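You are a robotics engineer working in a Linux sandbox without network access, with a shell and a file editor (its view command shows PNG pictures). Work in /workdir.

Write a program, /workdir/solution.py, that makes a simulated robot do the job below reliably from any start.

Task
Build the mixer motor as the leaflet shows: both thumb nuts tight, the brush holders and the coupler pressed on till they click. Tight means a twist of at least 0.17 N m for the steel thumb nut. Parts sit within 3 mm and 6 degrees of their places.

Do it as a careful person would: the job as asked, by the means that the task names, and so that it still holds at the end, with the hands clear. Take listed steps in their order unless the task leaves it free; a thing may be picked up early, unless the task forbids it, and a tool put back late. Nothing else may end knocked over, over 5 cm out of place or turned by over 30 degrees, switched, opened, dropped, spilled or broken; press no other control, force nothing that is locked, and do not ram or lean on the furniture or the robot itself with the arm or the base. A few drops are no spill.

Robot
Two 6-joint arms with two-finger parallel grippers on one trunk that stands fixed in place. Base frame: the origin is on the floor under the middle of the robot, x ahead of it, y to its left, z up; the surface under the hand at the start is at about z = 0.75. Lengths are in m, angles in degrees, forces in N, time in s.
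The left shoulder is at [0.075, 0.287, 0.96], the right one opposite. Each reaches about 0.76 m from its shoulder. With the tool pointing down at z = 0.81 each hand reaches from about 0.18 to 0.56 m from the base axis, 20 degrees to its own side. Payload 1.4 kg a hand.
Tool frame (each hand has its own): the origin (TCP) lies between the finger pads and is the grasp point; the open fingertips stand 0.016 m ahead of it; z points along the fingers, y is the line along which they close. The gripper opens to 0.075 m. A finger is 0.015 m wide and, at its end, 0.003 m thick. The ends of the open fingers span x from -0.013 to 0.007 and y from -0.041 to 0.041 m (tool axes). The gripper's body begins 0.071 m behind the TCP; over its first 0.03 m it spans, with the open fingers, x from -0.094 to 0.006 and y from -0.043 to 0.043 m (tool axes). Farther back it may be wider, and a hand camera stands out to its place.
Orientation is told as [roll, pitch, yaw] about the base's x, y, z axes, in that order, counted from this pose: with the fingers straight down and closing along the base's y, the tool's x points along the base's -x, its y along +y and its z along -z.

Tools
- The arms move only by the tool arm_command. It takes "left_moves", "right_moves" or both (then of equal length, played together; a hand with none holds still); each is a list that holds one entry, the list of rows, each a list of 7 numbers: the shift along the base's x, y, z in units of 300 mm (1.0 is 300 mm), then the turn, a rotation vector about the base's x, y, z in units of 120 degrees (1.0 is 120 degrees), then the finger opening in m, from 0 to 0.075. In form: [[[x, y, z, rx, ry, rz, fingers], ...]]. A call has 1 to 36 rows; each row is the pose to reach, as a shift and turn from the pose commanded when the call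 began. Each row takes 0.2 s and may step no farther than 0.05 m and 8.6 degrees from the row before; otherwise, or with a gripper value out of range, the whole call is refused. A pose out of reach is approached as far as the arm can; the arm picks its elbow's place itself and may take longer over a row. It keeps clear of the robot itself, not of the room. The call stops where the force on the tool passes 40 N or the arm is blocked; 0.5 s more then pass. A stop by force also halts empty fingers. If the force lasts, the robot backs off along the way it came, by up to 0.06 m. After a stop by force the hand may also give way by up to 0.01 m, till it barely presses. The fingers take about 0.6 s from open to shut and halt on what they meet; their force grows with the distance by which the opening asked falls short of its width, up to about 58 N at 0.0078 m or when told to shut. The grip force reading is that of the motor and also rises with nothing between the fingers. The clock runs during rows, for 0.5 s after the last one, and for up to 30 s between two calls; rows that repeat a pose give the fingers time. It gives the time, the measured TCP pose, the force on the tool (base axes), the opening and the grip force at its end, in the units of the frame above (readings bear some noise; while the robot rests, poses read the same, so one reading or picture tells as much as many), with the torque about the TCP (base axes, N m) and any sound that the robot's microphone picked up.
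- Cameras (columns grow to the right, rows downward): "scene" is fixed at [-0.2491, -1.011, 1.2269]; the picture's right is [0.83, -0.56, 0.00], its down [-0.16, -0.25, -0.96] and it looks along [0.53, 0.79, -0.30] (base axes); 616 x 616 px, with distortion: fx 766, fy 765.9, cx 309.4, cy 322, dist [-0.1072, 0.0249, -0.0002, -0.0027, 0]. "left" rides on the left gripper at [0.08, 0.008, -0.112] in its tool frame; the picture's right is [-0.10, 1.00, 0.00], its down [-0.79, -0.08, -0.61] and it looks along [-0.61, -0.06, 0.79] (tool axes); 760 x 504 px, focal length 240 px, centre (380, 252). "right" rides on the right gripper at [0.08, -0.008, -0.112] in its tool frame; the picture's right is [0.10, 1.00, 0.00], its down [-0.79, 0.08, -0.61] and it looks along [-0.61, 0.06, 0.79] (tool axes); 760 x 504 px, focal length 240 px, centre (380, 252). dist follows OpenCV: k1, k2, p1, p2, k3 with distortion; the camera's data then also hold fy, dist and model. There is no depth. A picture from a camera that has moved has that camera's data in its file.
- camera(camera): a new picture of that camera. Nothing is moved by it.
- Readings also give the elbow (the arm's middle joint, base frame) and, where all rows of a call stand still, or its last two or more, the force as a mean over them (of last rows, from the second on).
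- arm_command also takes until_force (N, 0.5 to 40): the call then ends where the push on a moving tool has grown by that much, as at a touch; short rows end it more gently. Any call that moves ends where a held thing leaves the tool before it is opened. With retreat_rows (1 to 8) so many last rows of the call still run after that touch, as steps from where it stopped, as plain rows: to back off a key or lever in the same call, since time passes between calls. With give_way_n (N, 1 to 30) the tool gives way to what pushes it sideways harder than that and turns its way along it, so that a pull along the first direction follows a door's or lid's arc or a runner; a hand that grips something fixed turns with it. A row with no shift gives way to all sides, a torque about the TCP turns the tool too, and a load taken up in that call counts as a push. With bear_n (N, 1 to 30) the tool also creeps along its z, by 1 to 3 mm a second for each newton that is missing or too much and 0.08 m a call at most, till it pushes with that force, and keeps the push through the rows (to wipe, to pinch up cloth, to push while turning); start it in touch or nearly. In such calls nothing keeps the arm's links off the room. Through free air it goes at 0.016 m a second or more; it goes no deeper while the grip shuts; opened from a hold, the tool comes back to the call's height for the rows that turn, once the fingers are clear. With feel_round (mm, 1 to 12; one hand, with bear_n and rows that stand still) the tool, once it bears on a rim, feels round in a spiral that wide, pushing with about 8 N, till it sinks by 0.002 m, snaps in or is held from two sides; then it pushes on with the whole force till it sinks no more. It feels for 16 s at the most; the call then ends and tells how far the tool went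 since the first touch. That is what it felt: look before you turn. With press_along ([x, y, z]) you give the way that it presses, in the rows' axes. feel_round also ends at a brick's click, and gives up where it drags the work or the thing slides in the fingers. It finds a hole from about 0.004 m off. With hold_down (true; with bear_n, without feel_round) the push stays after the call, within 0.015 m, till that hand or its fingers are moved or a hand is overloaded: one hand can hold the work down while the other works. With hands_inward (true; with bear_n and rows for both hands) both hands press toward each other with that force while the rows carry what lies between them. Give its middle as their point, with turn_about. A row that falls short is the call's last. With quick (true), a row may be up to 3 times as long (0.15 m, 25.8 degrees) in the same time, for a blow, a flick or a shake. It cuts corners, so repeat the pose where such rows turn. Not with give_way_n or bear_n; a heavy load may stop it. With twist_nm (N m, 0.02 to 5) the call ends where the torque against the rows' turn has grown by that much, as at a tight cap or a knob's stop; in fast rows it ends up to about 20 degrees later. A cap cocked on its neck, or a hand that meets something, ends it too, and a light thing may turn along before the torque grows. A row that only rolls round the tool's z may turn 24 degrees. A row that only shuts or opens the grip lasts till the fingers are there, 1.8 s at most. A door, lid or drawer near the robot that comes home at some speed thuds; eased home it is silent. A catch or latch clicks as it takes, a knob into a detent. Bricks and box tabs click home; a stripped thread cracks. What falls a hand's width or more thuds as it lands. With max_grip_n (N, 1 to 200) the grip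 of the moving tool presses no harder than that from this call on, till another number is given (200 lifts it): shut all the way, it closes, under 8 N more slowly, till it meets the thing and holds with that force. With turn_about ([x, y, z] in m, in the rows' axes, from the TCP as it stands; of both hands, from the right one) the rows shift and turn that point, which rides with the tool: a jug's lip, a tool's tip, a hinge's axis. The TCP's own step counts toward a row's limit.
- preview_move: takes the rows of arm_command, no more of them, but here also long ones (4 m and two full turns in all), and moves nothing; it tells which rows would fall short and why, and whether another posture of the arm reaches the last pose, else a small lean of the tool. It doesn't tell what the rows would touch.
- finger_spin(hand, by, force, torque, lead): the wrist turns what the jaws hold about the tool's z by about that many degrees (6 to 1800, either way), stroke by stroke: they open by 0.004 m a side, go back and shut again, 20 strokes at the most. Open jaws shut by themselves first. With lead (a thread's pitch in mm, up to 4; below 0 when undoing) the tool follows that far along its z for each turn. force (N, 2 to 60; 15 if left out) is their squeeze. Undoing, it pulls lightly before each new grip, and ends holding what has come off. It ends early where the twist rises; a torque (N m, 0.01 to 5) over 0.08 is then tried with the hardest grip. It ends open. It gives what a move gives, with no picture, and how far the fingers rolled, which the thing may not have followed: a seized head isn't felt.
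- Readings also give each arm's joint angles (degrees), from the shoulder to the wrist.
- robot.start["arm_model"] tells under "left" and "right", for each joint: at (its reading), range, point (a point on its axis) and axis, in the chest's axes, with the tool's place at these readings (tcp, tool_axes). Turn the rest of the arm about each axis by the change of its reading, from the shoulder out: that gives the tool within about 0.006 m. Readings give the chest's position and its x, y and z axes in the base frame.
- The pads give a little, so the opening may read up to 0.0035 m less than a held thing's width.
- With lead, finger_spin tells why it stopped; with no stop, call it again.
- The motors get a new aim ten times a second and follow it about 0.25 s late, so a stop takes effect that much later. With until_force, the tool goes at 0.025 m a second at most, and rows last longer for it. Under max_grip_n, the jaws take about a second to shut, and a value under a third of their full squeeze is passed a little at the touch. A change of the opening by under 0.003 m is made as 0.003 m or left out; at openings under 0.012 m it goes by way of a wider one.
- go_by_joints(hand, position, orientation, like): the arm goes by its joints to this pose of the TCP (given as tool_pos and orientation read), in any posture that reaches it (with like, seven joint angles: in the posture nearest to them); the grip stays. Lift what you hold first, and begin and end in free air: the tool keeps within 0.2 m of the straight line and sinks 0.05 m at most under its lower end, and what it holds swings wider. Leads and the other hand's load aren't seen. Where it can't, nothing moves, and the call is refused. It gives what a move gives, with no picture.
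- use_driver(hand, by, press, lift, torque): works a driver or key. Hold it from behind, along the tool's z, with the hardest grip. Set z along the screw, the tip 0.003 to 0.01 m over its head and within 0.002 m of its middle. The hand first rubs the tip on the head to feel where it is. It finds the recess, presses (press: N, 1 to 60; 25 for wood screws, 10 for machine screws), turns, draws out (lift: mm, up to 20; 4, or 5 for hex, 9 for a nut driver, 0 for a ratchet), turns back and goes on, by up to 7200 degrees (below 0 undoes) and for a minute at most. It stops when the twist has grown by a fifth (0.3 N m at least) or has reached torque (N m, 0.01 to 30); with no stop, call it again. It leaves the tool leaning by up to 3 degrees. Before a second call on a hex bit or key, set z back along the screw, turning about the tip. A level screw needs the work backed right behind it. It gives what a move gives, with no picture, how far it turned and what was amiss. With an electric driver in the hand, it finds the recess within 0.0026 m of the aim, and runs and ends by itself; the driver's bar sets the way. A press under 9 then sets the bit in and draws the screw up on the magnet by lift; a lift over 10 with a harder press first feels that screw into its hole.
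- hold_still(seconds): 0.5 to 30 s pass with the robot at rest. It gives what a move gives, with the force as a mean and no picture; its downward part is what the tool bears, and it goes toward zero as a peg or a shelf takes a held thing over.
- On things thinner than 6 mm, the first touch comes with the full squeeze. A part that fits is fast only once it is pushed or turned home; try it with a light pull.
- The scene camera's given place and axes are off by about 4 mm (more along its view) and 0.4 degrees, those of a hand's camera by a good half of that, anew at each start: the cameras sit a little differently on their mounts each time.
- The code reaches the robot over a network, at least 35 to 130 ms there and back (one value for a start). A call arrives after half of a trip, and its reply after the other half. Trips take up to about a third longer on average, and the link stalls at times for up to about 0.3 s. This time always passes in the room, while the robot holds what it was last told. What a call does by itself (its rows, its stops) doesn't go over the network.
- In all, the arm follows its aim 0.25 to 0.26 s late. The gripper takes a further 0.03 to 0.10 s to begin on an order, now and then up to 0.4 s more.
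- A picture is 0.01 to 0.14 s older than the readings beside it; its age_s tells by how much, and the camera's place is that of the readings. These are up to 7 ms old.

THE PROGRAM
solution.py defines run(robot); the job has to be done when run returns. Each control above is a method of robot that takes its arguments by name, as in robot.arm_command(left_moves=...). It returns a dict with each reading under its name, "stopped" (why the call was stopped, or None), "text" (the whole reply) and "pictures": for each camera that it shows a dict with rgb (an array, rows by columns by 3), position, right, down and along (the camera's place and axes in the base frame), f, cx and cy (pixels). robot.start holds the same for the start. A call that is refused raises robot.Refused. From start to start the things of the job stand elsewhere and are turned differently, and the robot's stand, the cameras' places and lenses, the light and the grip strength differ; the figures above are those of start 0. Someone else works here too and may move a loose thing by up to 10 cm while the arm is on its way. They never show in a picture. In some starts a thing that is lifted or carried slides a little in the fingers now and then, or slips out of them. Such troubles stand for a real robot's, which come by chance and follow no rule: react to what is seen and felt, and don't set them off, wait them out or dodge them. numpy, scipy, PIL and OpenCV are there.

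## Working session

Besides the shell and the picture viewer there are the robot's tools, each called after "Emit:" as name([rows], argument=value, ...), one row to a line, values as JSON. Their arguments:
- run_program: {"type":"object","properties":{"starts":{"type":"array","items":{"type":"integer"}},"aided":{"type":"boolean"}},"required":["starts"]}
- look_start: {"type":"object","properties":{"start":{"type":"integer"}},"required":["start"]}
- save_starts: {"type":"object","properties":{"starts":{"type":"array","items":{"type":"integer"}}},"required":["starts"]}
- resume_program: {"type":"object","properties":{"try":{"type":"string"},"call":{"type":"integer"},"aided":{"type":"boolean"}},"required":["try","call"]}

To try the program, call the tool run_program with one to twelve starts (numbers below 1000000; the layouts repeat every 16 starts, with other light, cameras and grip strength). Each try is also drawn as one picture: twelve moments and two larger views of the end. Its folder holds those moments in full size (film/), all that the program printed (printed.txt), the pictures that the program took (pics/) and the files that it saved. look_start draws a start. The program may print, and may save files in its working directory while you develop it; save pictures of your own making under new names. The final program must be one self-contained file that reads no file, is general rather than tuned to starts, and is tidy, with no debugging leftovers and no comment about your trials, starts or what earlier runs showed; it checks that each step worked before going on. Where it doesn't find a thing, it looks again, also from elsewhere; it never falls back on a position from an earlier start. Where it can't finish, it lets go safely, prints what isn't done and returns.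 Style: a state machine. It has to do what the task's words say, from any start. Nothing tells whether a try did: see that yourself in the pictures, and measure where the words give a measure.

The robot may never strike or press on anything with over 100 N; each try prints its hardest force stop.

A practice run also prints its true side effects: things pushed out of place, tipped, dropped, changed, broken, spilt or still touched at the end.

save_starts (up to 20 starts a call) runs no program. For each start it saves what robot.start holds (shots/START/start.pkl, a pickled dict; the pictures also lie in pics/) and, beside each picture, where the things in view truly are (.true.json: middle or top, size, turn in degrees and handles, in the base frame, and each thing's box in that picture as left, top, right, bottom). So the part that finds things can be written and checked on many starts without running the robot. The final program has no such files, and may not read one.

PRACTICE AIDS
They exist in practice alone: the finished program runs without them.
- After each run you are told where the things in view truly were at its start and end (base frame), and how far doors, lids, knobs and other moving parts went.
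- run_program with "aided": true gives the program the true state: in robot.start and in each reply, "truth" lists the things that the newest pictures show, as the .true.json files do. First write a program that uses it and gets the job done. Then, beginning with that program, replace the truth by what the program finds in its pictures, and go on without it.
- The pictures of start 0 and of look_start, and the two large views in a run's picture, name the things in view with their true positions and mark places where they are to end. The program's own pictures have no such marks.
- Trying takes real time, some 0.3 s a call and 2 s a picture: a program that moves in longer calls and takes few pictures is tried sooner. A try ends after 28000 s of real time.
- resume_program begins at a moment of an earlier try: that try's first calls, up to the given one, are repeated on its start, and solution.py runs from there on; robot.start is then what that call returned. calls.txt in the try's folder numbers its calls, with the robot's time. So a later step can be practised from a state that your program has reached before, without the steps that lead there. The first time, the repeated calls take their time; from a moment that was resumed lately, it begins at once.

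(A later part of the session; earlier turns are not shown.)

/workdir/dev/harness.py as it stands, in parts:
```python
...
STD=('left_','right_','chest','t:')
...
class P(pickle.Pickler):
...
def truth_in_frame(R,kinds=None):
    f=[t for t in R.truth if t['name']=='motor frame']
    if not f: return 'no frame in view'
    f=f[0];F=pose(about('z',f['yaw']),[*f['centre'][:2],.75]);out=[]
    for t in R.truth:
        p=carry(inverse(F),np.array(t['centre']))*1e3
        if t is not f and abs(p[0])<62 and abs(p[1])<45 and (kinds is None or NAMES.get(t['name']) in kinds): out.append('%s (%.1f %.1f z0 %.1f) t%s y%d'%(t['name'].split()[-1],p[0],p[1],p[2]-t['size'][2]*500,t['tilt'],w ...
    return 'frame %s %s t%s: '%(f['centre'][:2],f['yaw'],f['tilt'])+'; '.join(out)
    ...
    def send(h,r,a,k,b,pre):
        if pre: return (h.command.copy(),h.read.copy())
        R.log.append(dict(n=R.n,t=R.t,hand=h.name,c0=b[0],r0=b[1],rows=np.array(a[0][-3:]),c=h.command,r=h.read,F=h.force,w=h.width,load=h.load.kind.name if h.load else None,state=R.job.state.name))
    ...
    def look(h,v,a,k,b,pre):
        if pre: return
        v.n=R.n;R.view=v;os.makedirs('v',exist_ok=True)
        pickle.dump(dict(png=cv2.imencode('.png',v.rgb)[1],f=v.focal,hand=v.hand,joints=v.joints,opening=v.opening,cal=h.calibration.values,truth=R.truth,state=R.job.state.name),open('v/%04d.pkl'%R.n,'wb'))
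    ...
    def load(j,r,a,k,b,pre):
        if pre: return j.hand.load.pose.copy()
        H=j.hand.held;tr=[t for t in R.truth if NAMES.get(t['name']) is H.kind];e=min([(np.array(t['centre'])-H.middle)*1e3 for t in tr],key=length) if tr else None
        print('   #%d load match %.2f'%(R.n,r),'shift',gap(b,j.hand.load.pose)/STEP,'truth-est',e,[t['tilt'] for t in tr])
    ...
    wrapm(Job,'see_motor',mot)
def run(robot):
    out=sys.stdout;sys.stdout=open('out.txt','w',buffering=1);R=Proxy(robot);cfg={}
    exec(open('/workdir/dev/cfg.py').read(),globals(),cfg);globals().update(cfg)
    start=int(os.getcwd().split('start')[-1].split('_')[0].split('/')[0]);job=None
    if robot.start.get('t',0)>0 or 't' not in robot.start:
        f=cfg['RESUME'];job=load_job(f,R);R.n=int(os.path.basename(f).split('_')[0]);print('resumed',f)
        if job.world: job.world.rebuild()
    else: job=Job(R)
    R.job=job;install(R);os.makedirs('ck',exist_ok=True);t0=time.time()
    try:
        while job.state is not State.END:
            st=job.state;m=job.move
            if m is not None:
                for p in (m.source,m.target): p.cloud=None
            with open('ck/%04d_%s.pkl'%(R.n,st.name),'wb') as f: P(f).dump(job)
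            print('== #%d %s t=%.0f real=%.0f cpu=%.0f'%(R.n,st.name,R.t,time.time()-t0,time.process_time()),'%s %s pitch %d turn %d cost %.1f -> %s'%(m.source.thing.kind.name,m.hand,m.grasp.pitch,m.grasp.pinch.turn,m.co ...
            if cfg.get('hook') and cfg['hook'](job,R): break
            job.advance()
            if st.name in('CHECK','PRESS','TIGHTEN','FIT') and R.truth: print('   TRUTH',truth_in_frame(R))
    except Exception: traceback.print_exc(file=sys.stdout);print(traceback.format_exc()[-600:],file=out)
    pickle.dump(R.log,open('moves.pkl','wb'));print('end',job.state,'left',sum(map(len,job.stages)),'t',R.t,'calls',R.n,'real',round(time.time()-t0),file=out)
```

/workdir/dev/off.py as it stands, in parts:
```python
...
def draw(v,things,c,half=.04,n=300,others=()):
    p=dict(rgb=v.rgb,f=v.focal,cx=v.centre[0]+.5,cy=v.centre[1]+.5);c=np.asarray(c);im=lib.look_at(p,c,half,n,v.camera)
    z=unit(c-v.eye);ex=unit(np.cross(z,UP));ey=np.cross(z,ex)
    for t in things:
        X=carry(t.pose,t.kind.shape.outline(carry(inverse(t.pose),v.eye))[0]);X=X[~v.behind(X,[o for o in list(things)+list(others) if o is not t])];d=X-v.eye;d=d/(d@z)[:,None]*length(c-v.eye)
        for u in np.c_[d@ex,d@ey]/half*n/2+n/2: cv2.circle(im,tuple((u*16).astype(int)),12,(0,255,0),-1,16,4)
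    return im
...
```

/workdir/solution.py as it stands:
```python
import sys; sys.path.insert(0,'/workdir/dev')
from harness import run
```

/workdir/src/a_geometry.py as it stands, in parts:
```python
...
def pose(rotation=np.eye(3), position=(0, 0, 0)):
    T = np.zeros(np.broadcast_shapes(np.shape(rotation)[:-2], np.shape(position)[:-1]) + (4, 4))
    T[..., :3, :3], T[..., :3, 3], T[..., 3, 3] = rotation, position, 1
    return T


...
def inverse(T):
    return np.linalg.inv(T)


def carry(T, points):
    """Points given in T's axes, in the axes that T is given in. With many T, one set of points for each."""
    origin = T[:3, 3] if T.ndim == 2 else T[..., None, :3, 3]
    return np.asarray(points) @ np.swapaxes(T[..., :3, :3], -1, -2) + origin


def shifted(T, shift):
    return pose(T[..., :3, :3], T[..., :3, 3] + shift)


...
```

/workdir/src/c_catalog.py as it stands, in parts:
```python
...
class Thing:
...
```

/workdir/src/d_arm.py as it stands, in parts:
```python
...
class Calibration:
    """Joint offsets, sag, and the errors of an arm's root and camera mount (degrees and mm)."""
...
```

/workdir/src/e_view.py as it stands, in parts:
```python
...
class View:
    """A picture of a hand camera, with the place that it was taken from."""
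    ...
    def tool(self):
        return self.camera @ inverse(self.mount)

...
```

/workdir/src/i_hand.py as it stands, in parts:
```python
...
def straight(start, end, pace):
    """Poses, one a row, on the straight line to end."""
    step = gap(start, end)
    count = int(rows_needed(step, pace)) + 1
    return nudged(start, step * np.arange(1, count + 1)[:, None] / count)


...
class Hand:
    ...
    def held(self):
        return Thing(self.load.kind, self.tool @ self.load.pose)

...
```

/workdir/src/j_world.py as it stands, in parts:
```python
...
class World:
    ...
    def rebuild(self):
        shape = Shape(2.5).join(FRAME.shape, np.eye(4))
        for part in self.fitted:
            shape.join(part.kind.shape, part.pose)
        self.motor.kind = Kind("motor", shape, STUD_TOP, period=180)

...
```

```bash
cd /workdir; cat runs/009_start7/out.txt; cat runs/009_start2/out.txt; head -5 runs/009_start7/calls.txt; tail -3 runs/009_start7/calls.txt
```

```text
== #0 SURVEY t=0 real=0 cpu=0 
== #52 PLAN t=82 real=68 cpu=14 
== #52 PICK t=82 real=70 cpu=16 bearing right pitch -16 turn 0 cost 5.3 -> (0, 0, 16.6)
   #60 arrive miss [0.37 0.65 1.23 0.04 0.02 0.02]
   #61 fingers 17.0 -> 24.6 53.9
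== #63 FIT t=113 real=85 cpu=16 
   #66 load match 0.53 shift [ 0.51  0.01 -0.52 -0.03 -0.28 -0.01] truth-est [0.35 0.64 3.77] [0, 0]
   #66 motor match 0.58 shift [ 0.27 -1.65 -1.14  0.01 -0.01  0.02] truth-est [-0.18  1.5 ]
   #68 feel z 23.5 miss [ 0.63  2.6   1.98  0.56 -0.03  0.33] F [-0.6 -1.2  0.8] True
   #69 feel z 21.5 miss [-0.75  1.14  1.04 -0.04  0.12 -0.  ] F [-2.6 -1.6  1. ] True
   #70 feel z 19.9 miss [ 0.22 -0.82 -0.44 -0.09  0.2  -0.23] F [-0.3  0.1  3. ] True
   #71 feel z 19.9 miss [-0.27 -0.43 -2.84 -0.1   0.2  -0.13] F [ 0.  -0.4  1.6] True
   TRUTH frame [0.367, -0.063] 41.0 t0: bearing (0.9 -2.1 z0 24.0) t1 y-60
== #72 CHECK t=122 real=94 cpu=17 
   #73 fingers 36.0 -> 35.8 0.0
   TRUTH frame [0.367, -0.063] 41.0 t0: bearing (-0.0 -0.0 z0 19.0) t0 y-59
== #75 PLAN t=124 real=96 cpu=17 
== #75 PICK t=124 real=99 cpu=19 brush holder right pitch -44 turn 0 cost 12.7 -> (array([ 0.23, -0.4 ,  0.76]), (0, 0))
   #82 arrive miss [-0.14  0.24 -0.56 -0.14  0.11  0.06]
   #83 fingers 21.0 -> 29.8 49.2
== #85 SET_DOWN t=142 real=109 cpu=19 
   #87 load match 0.54 shift [ 0.14  0.01  0.12  0.03  0.17 -0.03] truth-est [ 2.92 -0.78  2.65] [90, 12]
   #93 fingers 48.0 -> 48.0 0.0
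== #95 PLAN t=154 real=118 cpu=20 
== #95 PICK t=154 real=119 cpu=21 brush holder right pitch 0 turn 90 cost 1.0 -> (0, -28, 19)
   #101 arrive miss [-0.35  0.21  0.49  0.12  0.27  0.13]
   #102 fingers 6.6 -> 15.0 50.2
== #104 FIT t=166 real=127 cpu=21 
   #107 load match 0.41 shift [0.11 0.02 0.06 0.02 0.33 0.  ] truth-est [0.09 0.12 0.41] [90, 2]
   #107 motor match 0.49 shift [-0.89  2.02  0.58 -0.1  -0.14 -0.06] truth-est [0.71 0.47]
   #109 feel z 31.3 miss [-0.1  -0.66 -0.34 -0.27 -0.14 -0.1 ] F [ 0.2  0.1 -0.1] True
   #110 feel z 28.3 miss [ 0.5  -0.6  -0.32  0.35  0.37 -0.12] F [-0.3 -3.6  3.3] True
   #111 feel z 27.8 miss [ 0.02  0.27 -2.84  0.41  0.29 -0.12] F [ 0.1 -1.1  1.5] True
   #112 feel z 26.8 miss [ 0.32 -0.22 -4.84  0.41  0.3  -0.12] F [-0.2 -0.3  3.1] False
   TRUTH frame [0.367, -0.062] 41.0 t0: bearing (-0.0 0.0 z0 19.0) t0 y-60; holder (-0.2 -27.7 z0 28.5) t2 y-180
== #113 PRESS t=175 real=137 cpu=21 
== #0 SURVEY t=0 real=0 cpu=0 
== #52 PLAN t=82 real=67 cpu=14 
== #52 PICK t=82 real=69 cpu=15 bearing left pitch -8 turn 0 cost 1.9 -> (0, 0, 16.6)
   #59 arrive miss [-0.08 -0.08  0.61  0.09 -0.25 -0.13]
   #60 fingers 17.0 -> 24.6 53.8
== #62 FIT t=109 real=81 cpu=16 
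   #65 load match 0.65 shift [ 0.22 -0.01 -0.2  -0.01 -0.08 -0.  ] truth-est [ 0.07 -1.31  0.97] [0, 0]
   #65 motor match 0.36 shift [-0.    1.6  -0.69  0.09 -0.01  0.04] truth-est [ 0.23 -1.45]
   #67 feel z 23.2 miss [ 0.93 -0.38  2.36 -0.11 -0.19 -0.04] F [-4.3  2.6  0.2] True
   #68 feel z 22.8 miss [-0.77  0.81 -0.28  0.12  0.08 -0.07] F [-4.   2.3  0.5] True
   #69 feel z 21.8 miss [-0.37  0.7  -2.28  0.12  0.08 -0.07] F [0.3 0.2 1.9] True
   #70 feel z 21.5 miss [ 0.03  0.9  -4.39  0.13  0.18  0.03] F [-4.6  3.   2.4] True
   TRUTH frame [0.41, 0.037] -96.0 t0: bearing (1.0 0.1 z0 23.0) t0 y52
== #71 CHECK t=118 real=90 cpu=16 
   #72 fingers 36.0 -> 35.5 0.1
   TRUTH frame [0.41, 0.037] -97.0 t0: bearing (0.0 0.0 z0 19.0) t0 y53
== #74 PLAN t=121 real=92 cpu=16 
== #74 PICK t=121 real=95 cpu=18 brush holder right pitch -44 turn 0 cost 13.0 -> (array([ 0.23, -0.36,  0.76]), (0, 0))
   #82 arrive miss [-0.66 -2.2   0.15 -0.1   0.39 -0.13]
   #83 fingers 21.0 -> 29.8 48.1
== #85 SET_DOWN t=138 real=104 cpu=18 
   #87 load match 0.45 shift [ 0.17 -0.43  0.43 -0.05  0.11 -0.06] truth-est [ 0.29 -0.68  1.76] [6, 90]
   #93 fingers 48.0 -> 47.8 0.1
== #95 PLAN t=150 real=114 cpu=19 
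== #95 PICK t=150 real=115 cpu=20 brush holder right pitch 0 turn 90 cost 1.0 -> (0, 28, 19)
   #102 arrive miss [ 0.43 -0.43  0.24 -0.13  0.21  0.08]
   #103 fingers 6.6 -> 15.0 40.8
== #105 FIT t=163 real=122 cpu=20 
   #108 load match 0.34 shift [ 0.27  0.02  0.2   0.01 -0.25  0.01] truth-est [ 1.04 -1.49 -0.45] [0, 90]
   #108 motor match 0.34 shift [-0.37 -0.68  0.33  0.04 -0.03 -0.14] truth-est [ 0.59 -0.77]
   #110 feel z 32.8 miss [-1.   -0.91 -1.79  0.1   0.08  0.12] F [2.1 1.  0.4] True
   #111 feel z 28.7 miss [ 0.18 -1.26 -0.69  0.1   0.08  0.02] F [-0.1  0.7  1.7] True
   #112 feel z 28.3 miss [-0.49 -0.66 -3.26 -0.35 -0.14  0.03] F [0.4 1.4 1.9] True
   #113 feel z 28.1 miss [-0.79 -0.36 -6.05 -0.46 -0.23  0.04] F [0.9 1.2 3.7] False
   TRUTH frame [0.41, 0.037] -97.0 t0: bearing (0.0 0.0 z0 19.0) t0 y53; holder (-1.6 -28.4 z0 29.5) t1 y-3
== #114 PRESS t=173 real=133 cpu=20 
1 3.0 s arm_command
2 5.4 s arm_command
3 7.2 s arm_command
4 7.3 s camera
5 9.2 s arm_command
111 173.9 s arm_command
112 174.7 s arm_command
113 174.8 s camera
```

View /workdir/runs/009_start7/film.png

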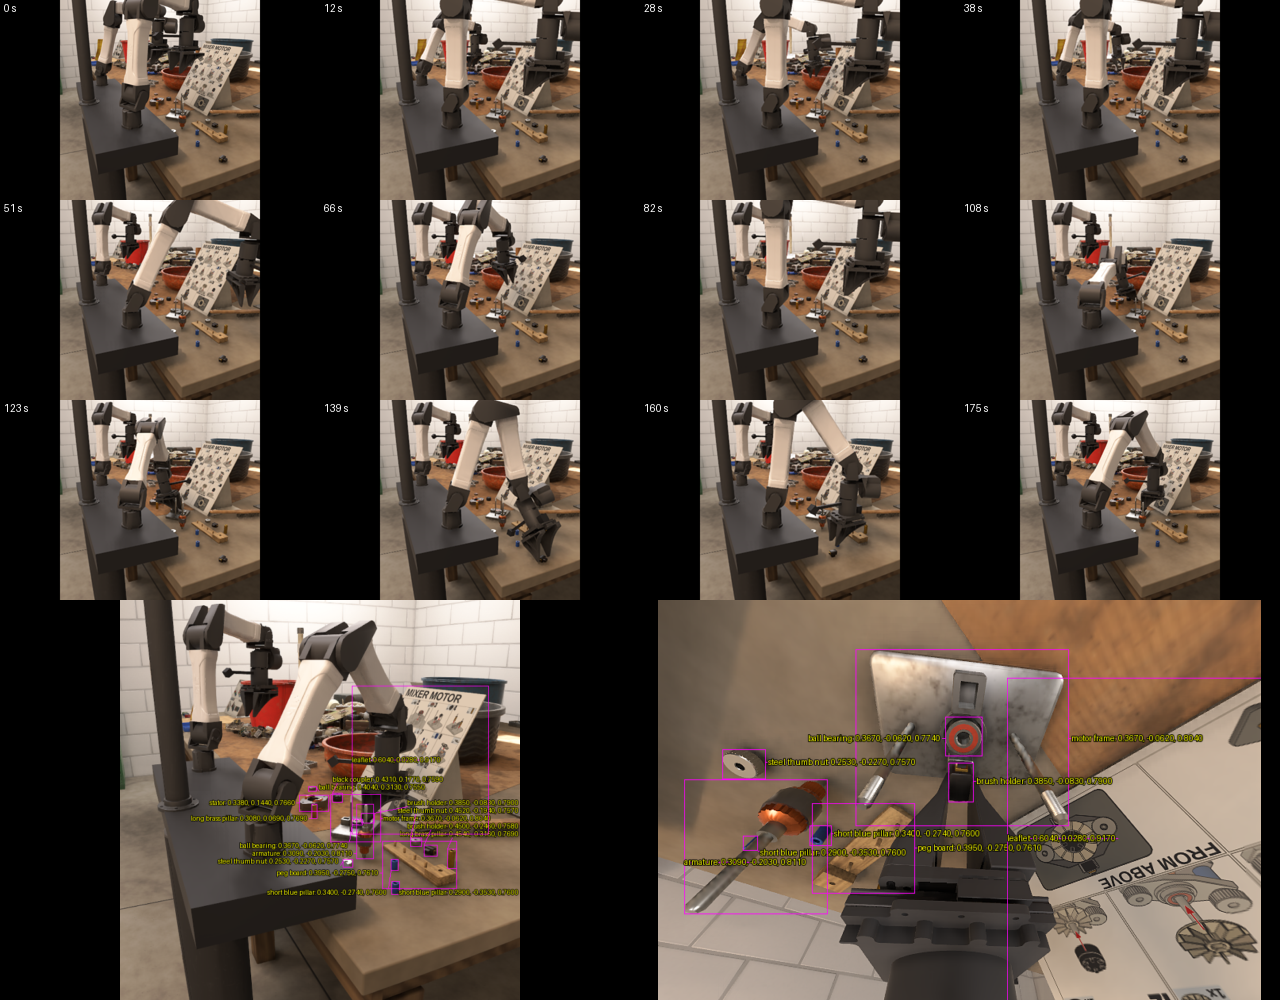

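```bash
cd /workdir; python3 - <<'E'
import re
s=open('dev/harness.py').read()
s=s.replace("f=cfg['RESUME'];","f=cfg['RESUME'];f=f[start] if isinstance(f,dict) else f;f=glob.glob('/workdir/runs/%s_start%d/ck/%04d_*'%(f[0],start,f[1]));f=max(f,key=os.path.getmtime);")
s=s.replace("def run(robot):","""def show(job,R,tag='',kinds=None,look=True):
    h=job.hand;F=h.force;txt=[l[:300] for l in h.text.split('\\n') if l.strip() and not l.startswith(STD) and 'joints allow' not in l]
    if look: h.look()
    p=carry(inverse(job.world.motor.pose),h.held.pose[:3,3] if h.load else h.tool[:3,3])*1e3
    print('#%d %s'%(R.n,tag),'est',p,'cmd-read',gap(h.read,h.command)/STEP,'F',F,'w %.1f'%(h.width*1e3),truth_in_frame(R,kinds))
def run(robot):""")
open('dev/harness.py','w').write(s)
E
cat > dev/cfg.py <<'E'
RESUME={7:('009',113),2:('009',114)}
def hook(job,R):
    h=job.hand
    if job.state.name=='PRESS':
        show(job,R,'start',[HOLDER])
        if abs(job.world.motor.pose[0,3]-.367)<.01:
            for i in range(8):
                h.send(np.array([shifted(h.command,-0.003*UP)]*2));show(job,R,'push',[HOLDER])
        else:
            h.send(np.array([h.command]*3),bear_n=15,feel_round=4,press_along=[0,0,-1]);print(h.text);show(job,R,'feel',[HOLDER])
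        return True
E
```

```text
(no output)
```

Emit:
resume_program(try="009_start7", call=113, aided=true)

```text
start 7: the program ran to its end; ended at 184 s after 17 calls; force stops 0; side effects: mx brush1 is still touched; picture: runs/010_start7/film.png
truly, at the start (base frame, m): motor frame middle [0.367, -0.063, 0.804], turned 41.0 degrees; ball bearing middle [0.404, 0.313, 0.755], turned -7.0 degrees; ball bearing middle [0.45, 0.12, 0.755], turned 18.0 degrees; long brass pillar middle [0.308, 0.069, 0.769], turned -54.0 degrees; short blue pillar middle [0.29, -0.353, 0.76], turned 157.0 degrees; long brass pillar middle [0.454, -0.316, 0.769], turned 35.0 degrees; short blue pillar middle [0.34, -0.274, 0.76], turned 137.0 degrees; stator middle [0.338, 0.144, 0.766], turned -163.0 degrees; armature middle [0.309, -0.203, 0.811], turned 16.0 degrees; bearing bridge middle [0.208, -0.029, 0.756], turned 43.0 degrees; cooling fan middle [0.196, 0.13, 0.759], turned -66.0 degrees; brush holder middle [0.45, -0.246, 0.758], turned -165.0 degrees; steel thumb nut middle [0.452, -0.194, 0.757], turned 95.0 degrees; brush holder middle [0.314, -0.473, 0.758], turned -68.0 degrees; steel thumb nut middle [0.253, -0.227, 0.757], turned 34.0 degrees; black coupler middle [0.431, 0.177, 0.759], turned 72.0 degrees
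truly, at the end (base frame, m): motor frame middle [0.367, -0.062, 0.804], turned 41.0 degrees; ball bearing middle [0.404, 0.313, 0.755], turned -7.0 degrees; ball bearing middle [0.367, -0.062, 0.774], turned -19.0 degrees; long brass pillar middle [0.308, 0.069, 0.769], turned -54.0 degrees; short blue pillar middle [0.29, -0.353, 0.76], turned 157.0 degrees; long brass pillar middle [0.454, -0.316, 0.769], turned 35.0 degrees; short blue pillar middle [0.34, -0.274, 0.76], turned 137.0 degrees; stator middle [0.338, 0.144, 0.766], turned -163.0 degrees; armature middle [0.309, -0.203, 0.811], turned 16.0 degrees; bearing bridge middle [0.208, -0.029, 0.756], turned 43.0 degrees; cooling fan middle [0.196, 0.13, 0.759], turned -66.0 degrees; brush holder middle [0.45, -0.246, 0.758], turned -165.0 degrees; steel thumb nut middle [0.452, -0.194, 0.757], turned 95.0 degrees; brush holder middle [0.385, -0.083, 0.786], turned -139.0 degrees; steel thumb nut middle [0.253, -0.227, 0.757], turned 34.0 degrees; black coupler middle [0.431, 0.177, 0.759], turned 72.0 degrees
end State.PRESS left 14 t 183.8 calls 130 real 15
```

Emit:
resume_program(try="009_start2", call=114, aided=true)

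```text
start 2: the program ran to its end; ended at 191 s after 3 calls; force stops 0; side effects: mx brush0 is still touched; picture: runs/011_start2/film.png
truly, at the start (base frame, m): motor frame middle [0.41, 0.037, 0.804], turned -96.0 degrees; ball bearing middle [0.447, 0.344, 0.755], turned 143.0 degrees; ball bearing middle [0.234, -0.092, 0.755], turned -29.0 degrees; long brass pillar middle [0.486, 0.206, 0.769], turned -89.0 degrees; short blue pillar middle [0.334, 0.023, 0.76], turned 97.0 degrees; long brass pillar middle [0.254, -0.004, 0.769], turned -25.0 degrees; short blue pillar middle [0.272, -0.297, 0.76], turned 68.0 degrees; stator middle [0.236, 0.163, 0.766], turned 111.0 degrees; armature middle [0.374, -0.083, 0.811], turned -154.0 degrees; bearing bridge middle [0.402, 0.19, 0.756], turned 15.0 degrees; cooling fan middle [0.338, 0.374, 0.759], turned 93.0 degrees; brush holder middle [0.462, -0.356, 0.758], turned -41.0 degrees; steel thumb nut middle [0.495, 0.061, 0.757], turned -114.0 degrees; brush holder middle [0.368, -0.302, 0.758], turned -130.0 degrees; steel thumb nut middle [0.273, -0.172, 0.757], turned -178.0 degrees; black coupler middle [0.324, 0.29, 0.759], turned 113.0 degrees
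truly, at the end (base frame, m): motor frame middle [0.41, 0.037, 0.804], turned -97.0 degrees; ball bearing middle [0.447, 0.344, 0.755], turned 143.0 degrees; ball bearing middle [0.41, 0.037, 0.774], turned -44.0 degrees; long brass pillar middle [0.486, 0.206, 0.769], turned -89.0 degrees; short blue pillar middle [0.334, 0.023, 0.76], turned 97.0 degrees; long brass pillar middle [0.254, -0.004, 0.769], turned -25.0 degrees; short blue pillar middle [0.272, -0.297, 0.76], turned 68.0 degrees; stator middle [0.236, 0.163, 0.766], turned 111.0 degrees; armature middle [0.374, -0.083, 0.811], turned -154.0 degrees; bearing bridge middle [0.402, 0.19, 0.756], turned 15.0 degrees; cooling fan middle [0.338, 0.374, 0.759], turned 93.0 degrees; brush holder middle [0.382, 0.042, 0.791], turned -101.0 degrees; steel thumb nut middle [0.495, 0.061, 0.757], turned -114.0 degrees; brush holder middle [0.368, -0.302, 0.758], turned -130.0 degrees; steel thumb nut middle [0.273, -0.172, 0.757], turned -178.0 degrees; black coupler middle [0.324, 0.29, 0.759], turned 113.0 degrees
end State.PRESS left 14 t 190.8 calls 117 real 17
```

```bash
cd /workdir; ls runs | tail -4; cat runs/01[01]*/out.txt
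```

```text
009_start2
009_start7
010_start7
011_start2
resumed /workdir/runs/009_start7/ck/0113_PRESS.pkl
== #113 PRESS t=0 real=0 cpu=0 
#114 start est [ -0.11 -27.89  26.84] cmd-read [-0.28 -0.42 -6.88  0.32  0.46 -0.07] F [-0.2 -0.3  3.1] w 15.0 frame [0.367, -0.062] 41.0 t0: holder (-0.2 -27.7 z0 28.5) t2 y-180
#116 push est [ -0.19 -28.18  26.13] cmd-read [-0.38 -0.12 -9.18  0.25  0.53 -0.07] F [ 0.1 -0.8  4.1] w 15.0 frame [0.367, -0.062] 41.0 t0: holder (-0.2 -27.7 z0 27.5) t2 y-180
#118 push est [ -0.43 -29.65  25.64] cmd-read [ -1.18   1.18 -11.68   0.26   0.53   0.03] F [ 0.7 -0.1  5.6] w 15.0 frame [0.367, -0.062] 41.0 t0: holder (-0.2 -27.7 z0 27.5) t2 y-180
#120 push est [ -0.14 -28.82  25.14] cmd-read [ -0.88   0.38 -14.18   0.18   0.47  -0.07] F [-0.4 -1.9  6.5] w 15.0 frame [0.367, -0.062] 41.0 t0: holder (-0.2 -27.7 z0 27.5) t2 y-180
#122 push est [ -0.2  -28.9   24.74] cmd-read [ -0.88   0.48 -16.78   0.18   0.47  -0.17] F [-0.4 -1.4  7.5] w 15.0 frame [0.367, -0.062] 41.0 t0: holder (-0.2 -27.7 z0 27.5) t2 y-180
#124 push est [ -0.12 -28.91  23.35] cmd-read [ -0.98   0.48 -18.38   0.1    0.41  -0.17] F [-0.6 -1.7  8.9] w 15.0 frame [0.367, -0.062] 41.0 t0: holder (-0.2 -27.7 z0 25.5) t2 y-180
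#126 push est [ -0.16 -28.31  22.85] cmd-read [ -0.58   0.08 -20.88   0.02   0.34  -0.27] F [-0.7 -2.1 10.1] w 15.0 frame [0.367, -0.062] 41.0 t0: holder (-0.2 -27.7 z0 25.5) t2 y-180
#128 push est [ -0.18 -27.99  22.15] cmd-read [ -0.38  -0.12 -23.18  -0.05   0.28  -0.27] F [-1.5 -2.4 11.2] w 15.0 frame [0.367, -0.062] 41.0 t0: holder (-0.2 -27.7 z0 25.5) t2 y-180
#130 push est [ -0.14 -27.75  21.64] cmd-read [ -0.28  -0.22 -25.68  -0.27   0.23  -0.27] F [-2.  -3.3 12.6] w 15.0 frame [0.367, -0.062] 41.0 t0: holder (-0.2 -27.7 z0 24.5) t1 y-180
resumed /workdir/runs/009_start2/ck/0114_PRESS.pkl
== #114 PRESS t=0 real=0 cpu=0 
#115 start est [ 0.66 27.39 28.05] cmd-read [ 0.32 -1.17 -7.24 -0.27 -0.1   0.06] F [0.9 1.2 3.7] w 15.0 frame [0.41, 0.037] -97.0 t0: holder (-1.6 -28.4 z0 29.5) t1 y-3
   #116 arm_command {'bear_n': 15, 'feel_round': 4, 'press_along': [0, 0, -1]} None ['the right tool went since the first touch: [-0.0002, 0.0004, -0.0001]']
t: 190.8
left_tool_pos: [0.2433, 0.445, 0.9998]
left_orientation: [0.5, 2.0, 30.9]
left_wrist_force: [0.9, 0.4, 0.2]
left_mean force: [0.36, 0.12, 0.09]
left_torque: [-0.01, 0.01, 0.02]
left_width: 0.0355
left_finger_force: 0.1
left_joint angles: [-36.7, 2.9, 0.0, 97.5, 81.5, 90.7, -5.8]
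left_elbow: [0.087, 0.3199, 1.224]
right_tool_pos: [0.3804, 0.0446, 0.8084]
right_orientation: [2.9, 1.2, -11.5]
right_wrist_force: [0.7, -1.3, 9.1]
right_mean force: [-0.15, -1.8, 8.7]
right_torque: [-0.08, -0.02, -0.02]
right_width: 0.015
right_finger_force: 39.8
right_joint angles: [41.8, 57.3, 0.0, 59.1, 62.0, 87.3, 53.4]
right_elbow: [0.2401, -0.1381, 1.103]
right joints allow a turn about the tool's z of: [60.0, -180.0]
the right tool went since the first touch: [-0.0002, 0.0004, -0.0001]
chest position: [-0.0, 0.0003, 0.9599]
chest axes: [[1.0, 0.0, 0.0001], [0.0, 1.0, 0.0001], [-0.0001, -0.0001, 1.0]]
#117 feel est [ 2.88 29.49 27.12] cmd-read [ 2.42 -3.27 -6.34 -1.08  0.47 -0.02] F [ 0.7 -1.3  9.1] w 15.0 frame [0.41, 0.037] -97.0 t0: holder (-1.6 -28.4 z0 29.5) t1 y-4
```

```bash
cd /workdir; cat >> dev/off.py <<'E'
import harness as _h,glob
def ld(run,n,start=None):
    d=glob.glob('/workdir/runs/%s_start%s'%(run,'*' if start is None else start))[0];p=pickle.load(open(d+'/v/%04d.pkl'%n,'rb'))
    v=View(dict(rgb=cv2.imdecode(p['png'],1),f=p['f'],cx=380,cy=252),Calibration(p['hand'],p['cal']),p['joints'],p['opening']);v.truth=p['truth'];v.n=n;return v
def ldjob(run,n,start=None):
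    d=glob.glob('/workdir/runs/%s_start%s'%(run,'*' if start is None else start))[0]
    f=max((f for f in glob.glob(d+'/ck/*') if int(os.path.basename(f)[:4])<=n),key=os.path.getmtime)
    class U(pickle.Unpickler):
        def persistent_load(s,i): return None if i=='robot' else KINDS[int(i[1:])] if i[0]=='K' else STAGES[int(i[1:].split(',')[0])][int(i.split(',')[1])]
        def find_class(s,m,n): return globals()[n] if m in('harness','__main__','off') else super().find_class(m,n)
    j=U(open(f,'rb')).load()
    if j.world: j.world.rebuild()
    return j
def save(f,ims,cols=3):
    ims=list(ims);ims+=[np.zeros_like(ims[0])]*(-len(ims)%cols)
    cv2.imwrite(f,np.vstack([np.hstack(ims[i:i+cols]) for i in range(0,len(ims),cols)])[...,::-1])
E
sed -i 's/^import harness as _h,glob/import glob/' dev/off.py
cat > dev/t7.py <<'E'
from off import *
ims=[]
for s,a,b in((2,108,114),(7,107,113)):
    j=ldjob('009',b,s);m=j.world.motor
    for n in(a,b):
        v=ld('009',n,s);H=Thing(HOLDER,v.tool@j.hand.load.pose)
        c=carry(H.pose,[0,0,0.0])
        ims+=[draw(v,[],c,.03,400),draw(v,[H,m],c,.03,400)]
    print([ (t['name'],t['size']) for t in v.truth][:20])
save('/tmp/a.png',ims,4)
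E
cd dev; python3 t7.py; python3 -c "
import json;print(json.load(open('/workdir/start0/pics/000_right.json')))"; ls /workdir/runs/009_start2/pics | head -3
```

```text
[('motor frame', [0.13, 0.09, 0.108]), ('ball bearing', [0.026, 0.026, 0.01]), ('ball bearing', [0.026, 0.026, 0.01]), ('long brass pillar', [0.014, 0.014, 0.038]), ('short blue pillar', [0.014, 0.014, 0.02]), ('long brass pillar', [0.014, 0.014, 0.038]), ('short blue pillar', [0.014, 0.014, 0.02]), ('stator', [0.096, 0.056, 0.033]), ('armature', [0.035, 0.035, 0.123]), ('bearing bridge', [0.1, 0.038, 0.013]), ('cooling fan', [0.054, 0.054, 0.018]), ('brush holder', [0.016, 0.031, 0.023]), ('steel thumb nut', [0.025, 0.025, 0.014]), ('brush holder', [0.016, 0.031, 0.023]), ('steel thumb nut', [0.025, 0.025, 0.014]), ('black coupler', [0.03, 0.03, 0.018])]
[('motor frame', [0.13, 0.09, 0.108]), ('ball bearing', [0.026, 0.026, 0.01]), ('ball bearing', [0.026, 0.026, 0.01]), ('long brass pillar', [0.014, 0.014, 0.038]), ('short blue pillar', [0.014, 0.014, 0.02]), ('long brass pillar', [0.014, 0.014, 0.038]), ('short blue pillar', [0.014, 0.014, 0.02]), ('stator', [0.096, 0.056, 0.033]), ('armature', [0.035, 0.035, 0.123]), ('brush holder', [0.016, 0.031, 0.023]), ('steel thumb nut', [0.025, 0.025, 0.014]), ('brush holder', [0.016, 0.031, 0.023]), ('steel thumb nut', [0.025, 0.025, 0.014]), ('black coupler', [0.03, 0.03, 0.018]), ('peg board', [0.2, 0.044, 0.022]), ('leaflet', [0.33, 0.233, 0.335])]
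{'position': [0.2267, -0.1391, 1.1236], 'right': [-0.0969, 0.9953, 0.0052], 'down': [0.7868, 0.0734, 0.6128], 'along': [0.6094, 0.0635, -0.7902], 'f': 240.1, 'cx': 380.0, 'cy': 252.0, 'age_s': 0.016}
000_left.json
000_left.png
000_right.json
```

View /tmp/a.png

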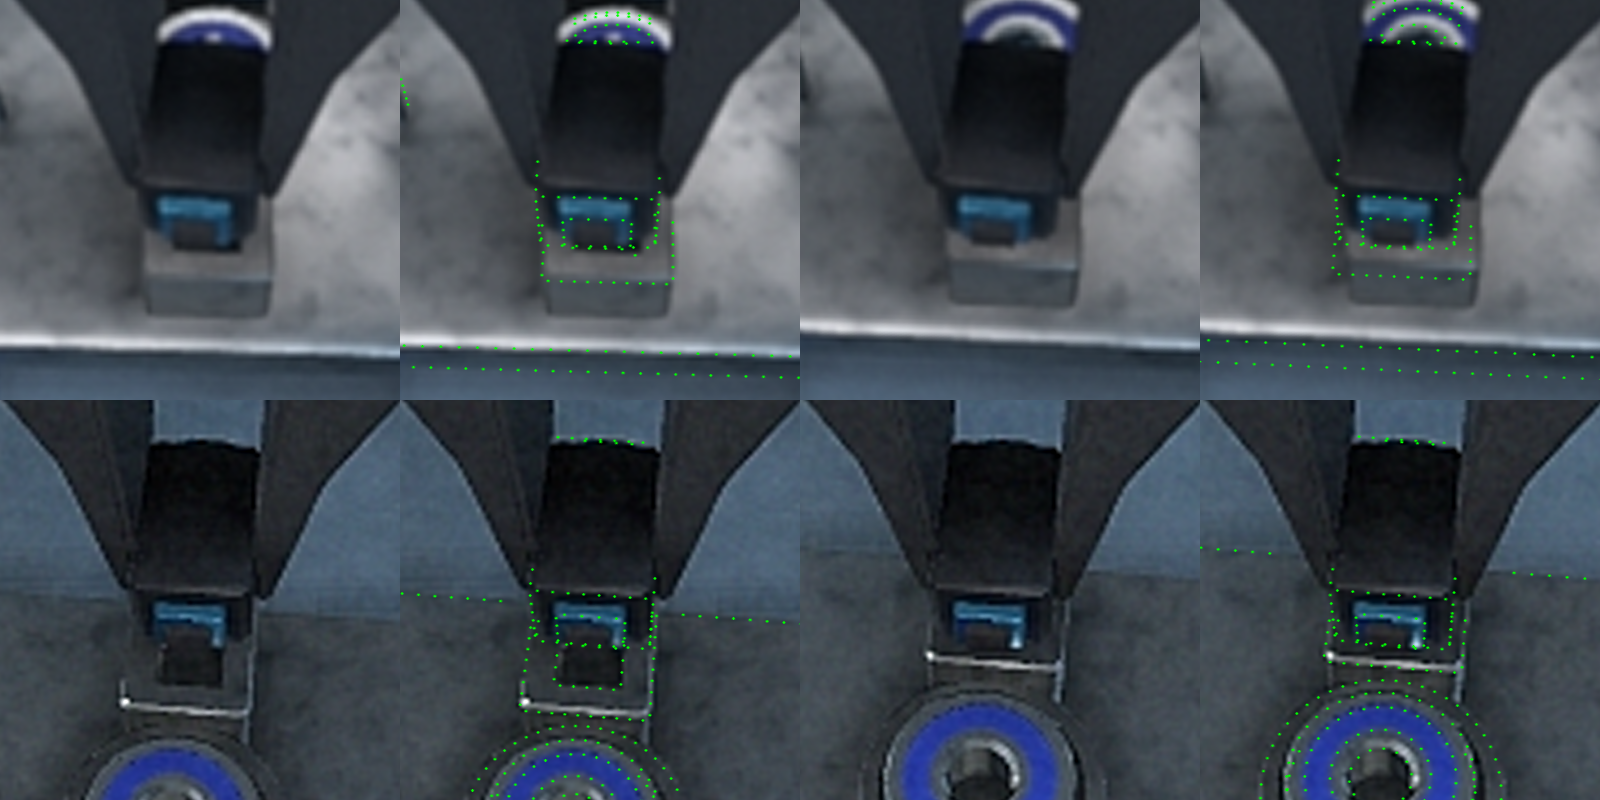

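```bash
cd /workdir; sed -i 's/\])\[...,::-1\])$/]))/' dev/off.py; tail -2 dev/off.py; cat > dev/cfg.py <<'E'
RESUME={7:('009',113),2:('009',114)}
def hook(job,R):
    h=job.hand
    if job.state.name=='PRESS':
        h.send(straight(h.command,shifted(h.command,-0.02*UP),.005));show(job,R,'push',[HOLDER])
        for i in range(8):
            h.send(np.array([shifted(h.command,-0.004*UP)]*2));show(job,R,'push',[HOLDER])
            if 'click' in h.text: print(h.text);break
        h.send(straight(h.command,shifted(h.read,0.001*UP),.005));show(job,R,'relax',[HOLDER])
        h.send(straight(h.command,shifted(h.command,0.006*UP),.005));show(job,R,'pull',[HOLDER])
        return True
E
```

```text
    ims=list(ims);ims+=[np.zeros_like(ims[0])]*(-len(ims)%cols)
    cv2.imwrite(f,np.vstack([np.hstack(ims[i:i+cols]) for i in range(0,len(ims),cols)]))
```

Emit:
resume_program(try="009_start7", call=113, aided=true)

```text
start 7: the program ran to its end; ended at 190 s after 22 calls; force stops 0; side effects: mx brush1 is still touched; picture: runs/012_start7/film.png
truly, at the start (base frame, m): motor frame middle [0.367, -0.063, 0.804], turned 41.0 degrees; ball bearing middle [0.404, 0.313, 0.755], turned -7.0 degrees; ball bearing middle [0.45, 0.12, 0.755], turned 18.0 degrees; long brass pillar middle [0.308, 0.069, 0.769], turned -54.0 degrees; short blue pillar middle [0.29, -0.353, 0.76], turned 157.0 degrees; long brass pillar middle [0.454, -0.316, 0.769], turned 35.0 degrees; short blue pillar middle [0.34, -0.274, 0.76], turned 137.0 degrees; stator middle [0.338, 0.144, 0.766], turned -163.0 degrees; armature middle [0.309, -0.203, 0.811], turned 16.0 degrees; bearing bridge middle [0.208, -0.029, 0.756], turned 43.0 degrees; cooling fan middle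 [0.196, 0.13, 0.759], turned -66.0 degrees; brush holder middle [0.45, -0.246, 0.758], turned -165.0 degrees; steel thumb nut middle [0.452, -0.194, 0.757], turned 95.0 degrees; brush holder middle [0.314, -0.473, 0.758], turned -68.0 degrees; steel thumb nut middle [0.253, -0.227, 0.757], turned 34.0 degrees; black coupler middle [0.431, 0.177, 0.759], turned 72.0 degrees
truly, at the end (base frame, m): motor frame middle [0.367, -0.062, 0.804], turned 41.0 degrees; ball bearing middle [0.404, 0.313, 0.755], turned -7.0 degrees; ball bearing middle [0.367, -0.062, 0.774], turned -19.0 degrees; long brass pillar middle [0.308, 0.069, 0.769], turned -54.0 degrees; short blue pillar middle [0.29, -0.353, 0.76], turned 157.0 degrees; long brass pillar middle [0.454, -0.316, 0.769], turned 35.0 degrees; short blue pillar middle [0.34, -0.274, 0.76], turned 137.0 degrees; stator middle [0.338, 0.144, 0.766], turned -163.0 degrees; armature middle [0.309, -0.203, 0.811], turned 16.0 degrees; brush holder middle [0.45, -0.246, 0.758], turned -165.0 degrees; steel thumb nut middle [0.452, -0.194, 0.757], turned 95.0 degrees; brush holder middle [0.385, -0.084, 0.783], turned -139.0 degrees; steel thumb nut middle [0.253, -0.227, 0.757], turned 34.0 degrees; black coupler middle [0.431, 0.177, 0.759], turned 72.0 degrees; peg board middle [0.395, -0.275, 0.761], turned -90.0 degrees; leaflet middle [0.604, 0.028, 0.917], turned -90.0 degrees
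end State.PRESS left 14 t 189.4 calls 135 real 23
```

```bash
cd /workdir; cat $(ls -d runs/* | tail -1)/out.txt
```

```text
resumed /workdir/runs/009_start7/ck/0113_PRESS.pkl
== #113 PRESS t=0 real=0 cpu=0 
#115 push est [ -0.37 -28.16  22.36] cmd-read [ -0.38   0.18 -22.38  -0.13   0.22  -0.37] F [-1.9 -2.7 10.7] w 15.0 frame [0.367, -0.062] 41.0 t0: holder (-0.2 -27.7 z0 25.5) t1 y-180
#117 push est [ -0.3  -28.03  21.96] cmd-read [ -0.38   0.08 -25.98  -0.21   0.15  -0.27] F [-1.7 -2.2 12.5] w 15.0 frame [0.367, -0.062] 41.0 t0: holder (-0.2 -27.7 z0 24.5) t1 y-180
   #118 arm_command {} None ['heard: snap']
#119 push est [ -0.03 -27.79  17.77] cmd-read [ -0.48  -0.22 -25.78  -0.36   0.02  -0.27] F [-1.3 -2.5 12.8] w 15.0 frame [0.367, -0.062] 41.0 t0: holder (-0.8 -28.4 z0 20.5) t1 y-180
#121 push est [ -0.11 -27.72  17.47] cmd-read [ -0.38  -0.22 -29.48  -0.36   0.02  -0.27] F [-2.5 -4.  14.5] w 15.0 frame [0.367, -0.062] 41.0 t0: holder (-0.8 -28.4 z0 20.5) t1 y-180
#123 push est [ -0.37 -27.73  16.98] cmd-read [ -0.28   0.08 -32.98  -0.59  -0.17  -0.27] F [-1.8 -3.3 15.8] w 15.0 frame [0.367, -0.062] 41.0 t0: holder (-0.8 -28.4 z0 20.5) t1 y-180
#125 push est [ -0.37 -27.73  16.78] cmd-read [ -0.28   0.08 -36.78  -0.59  -0.17  -0.27] F [-3.2 -4.9 17.9] w 15.0 frame [0.367, -0.062] 41.0 t0: holder (-0.8 -28.4 z0 20.5) t1 y-180
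#127 push est [ -0.3  -27.61  16.48] cmd-read [ -0.28  -0.02 -40.48  -0.67  -0.23  -0.27] F [-1.9 -5.7 20.1] w 15.0 frame [0.367, -0.062] 41.0 t0: holder (-0.8 -28.4 z0 20.5) t1 y-180
#129 push est [ -0.07 -27.62  16.49] cmd-read [ -0.58   0.08 -44.48  -1.12  -0.47  -0.37] F [-3.  -4.9 22.4] w 15.0 frame [0.367, -0.062] 41.0 t0: holder (-0.8 -28.4 z0 20.5) t1 y-180
#131 push est [ -0.15 -27.72  16.19] cmd-read [ -0.58   0.28 -48.18  -1.26  -0.46  -0.37] F [-1.7 -4.8 24.4] w 15.0 frame [0.367, -0.062] 41.0 t0: holder (-0.8 -28.4 z0 20.5) t1 y-180
#133 relax est [ -0.25 -28.    19.89] cmd-read [-0.2   0.5  -2.7  -0.37 -0.18  0.  ] F [-0.3 -1.   1. ] w 15.0 frame [0.367, -0.062] 41.0 t0: holder (-0.8 -28.4 z0 20.5) t1 y-180
#135 pull est [ -0.7  -27.82  20.11] cmd-read [ 0.2   0.6   3.1  -0.24 -0.33 -0.1 ] F [-0.9  0.  -1.7] w 15.0 frame [0.367, -0.062] 41.0 t0: holder (-0.8 -28.4 z0 21.5) t1 y-180
```

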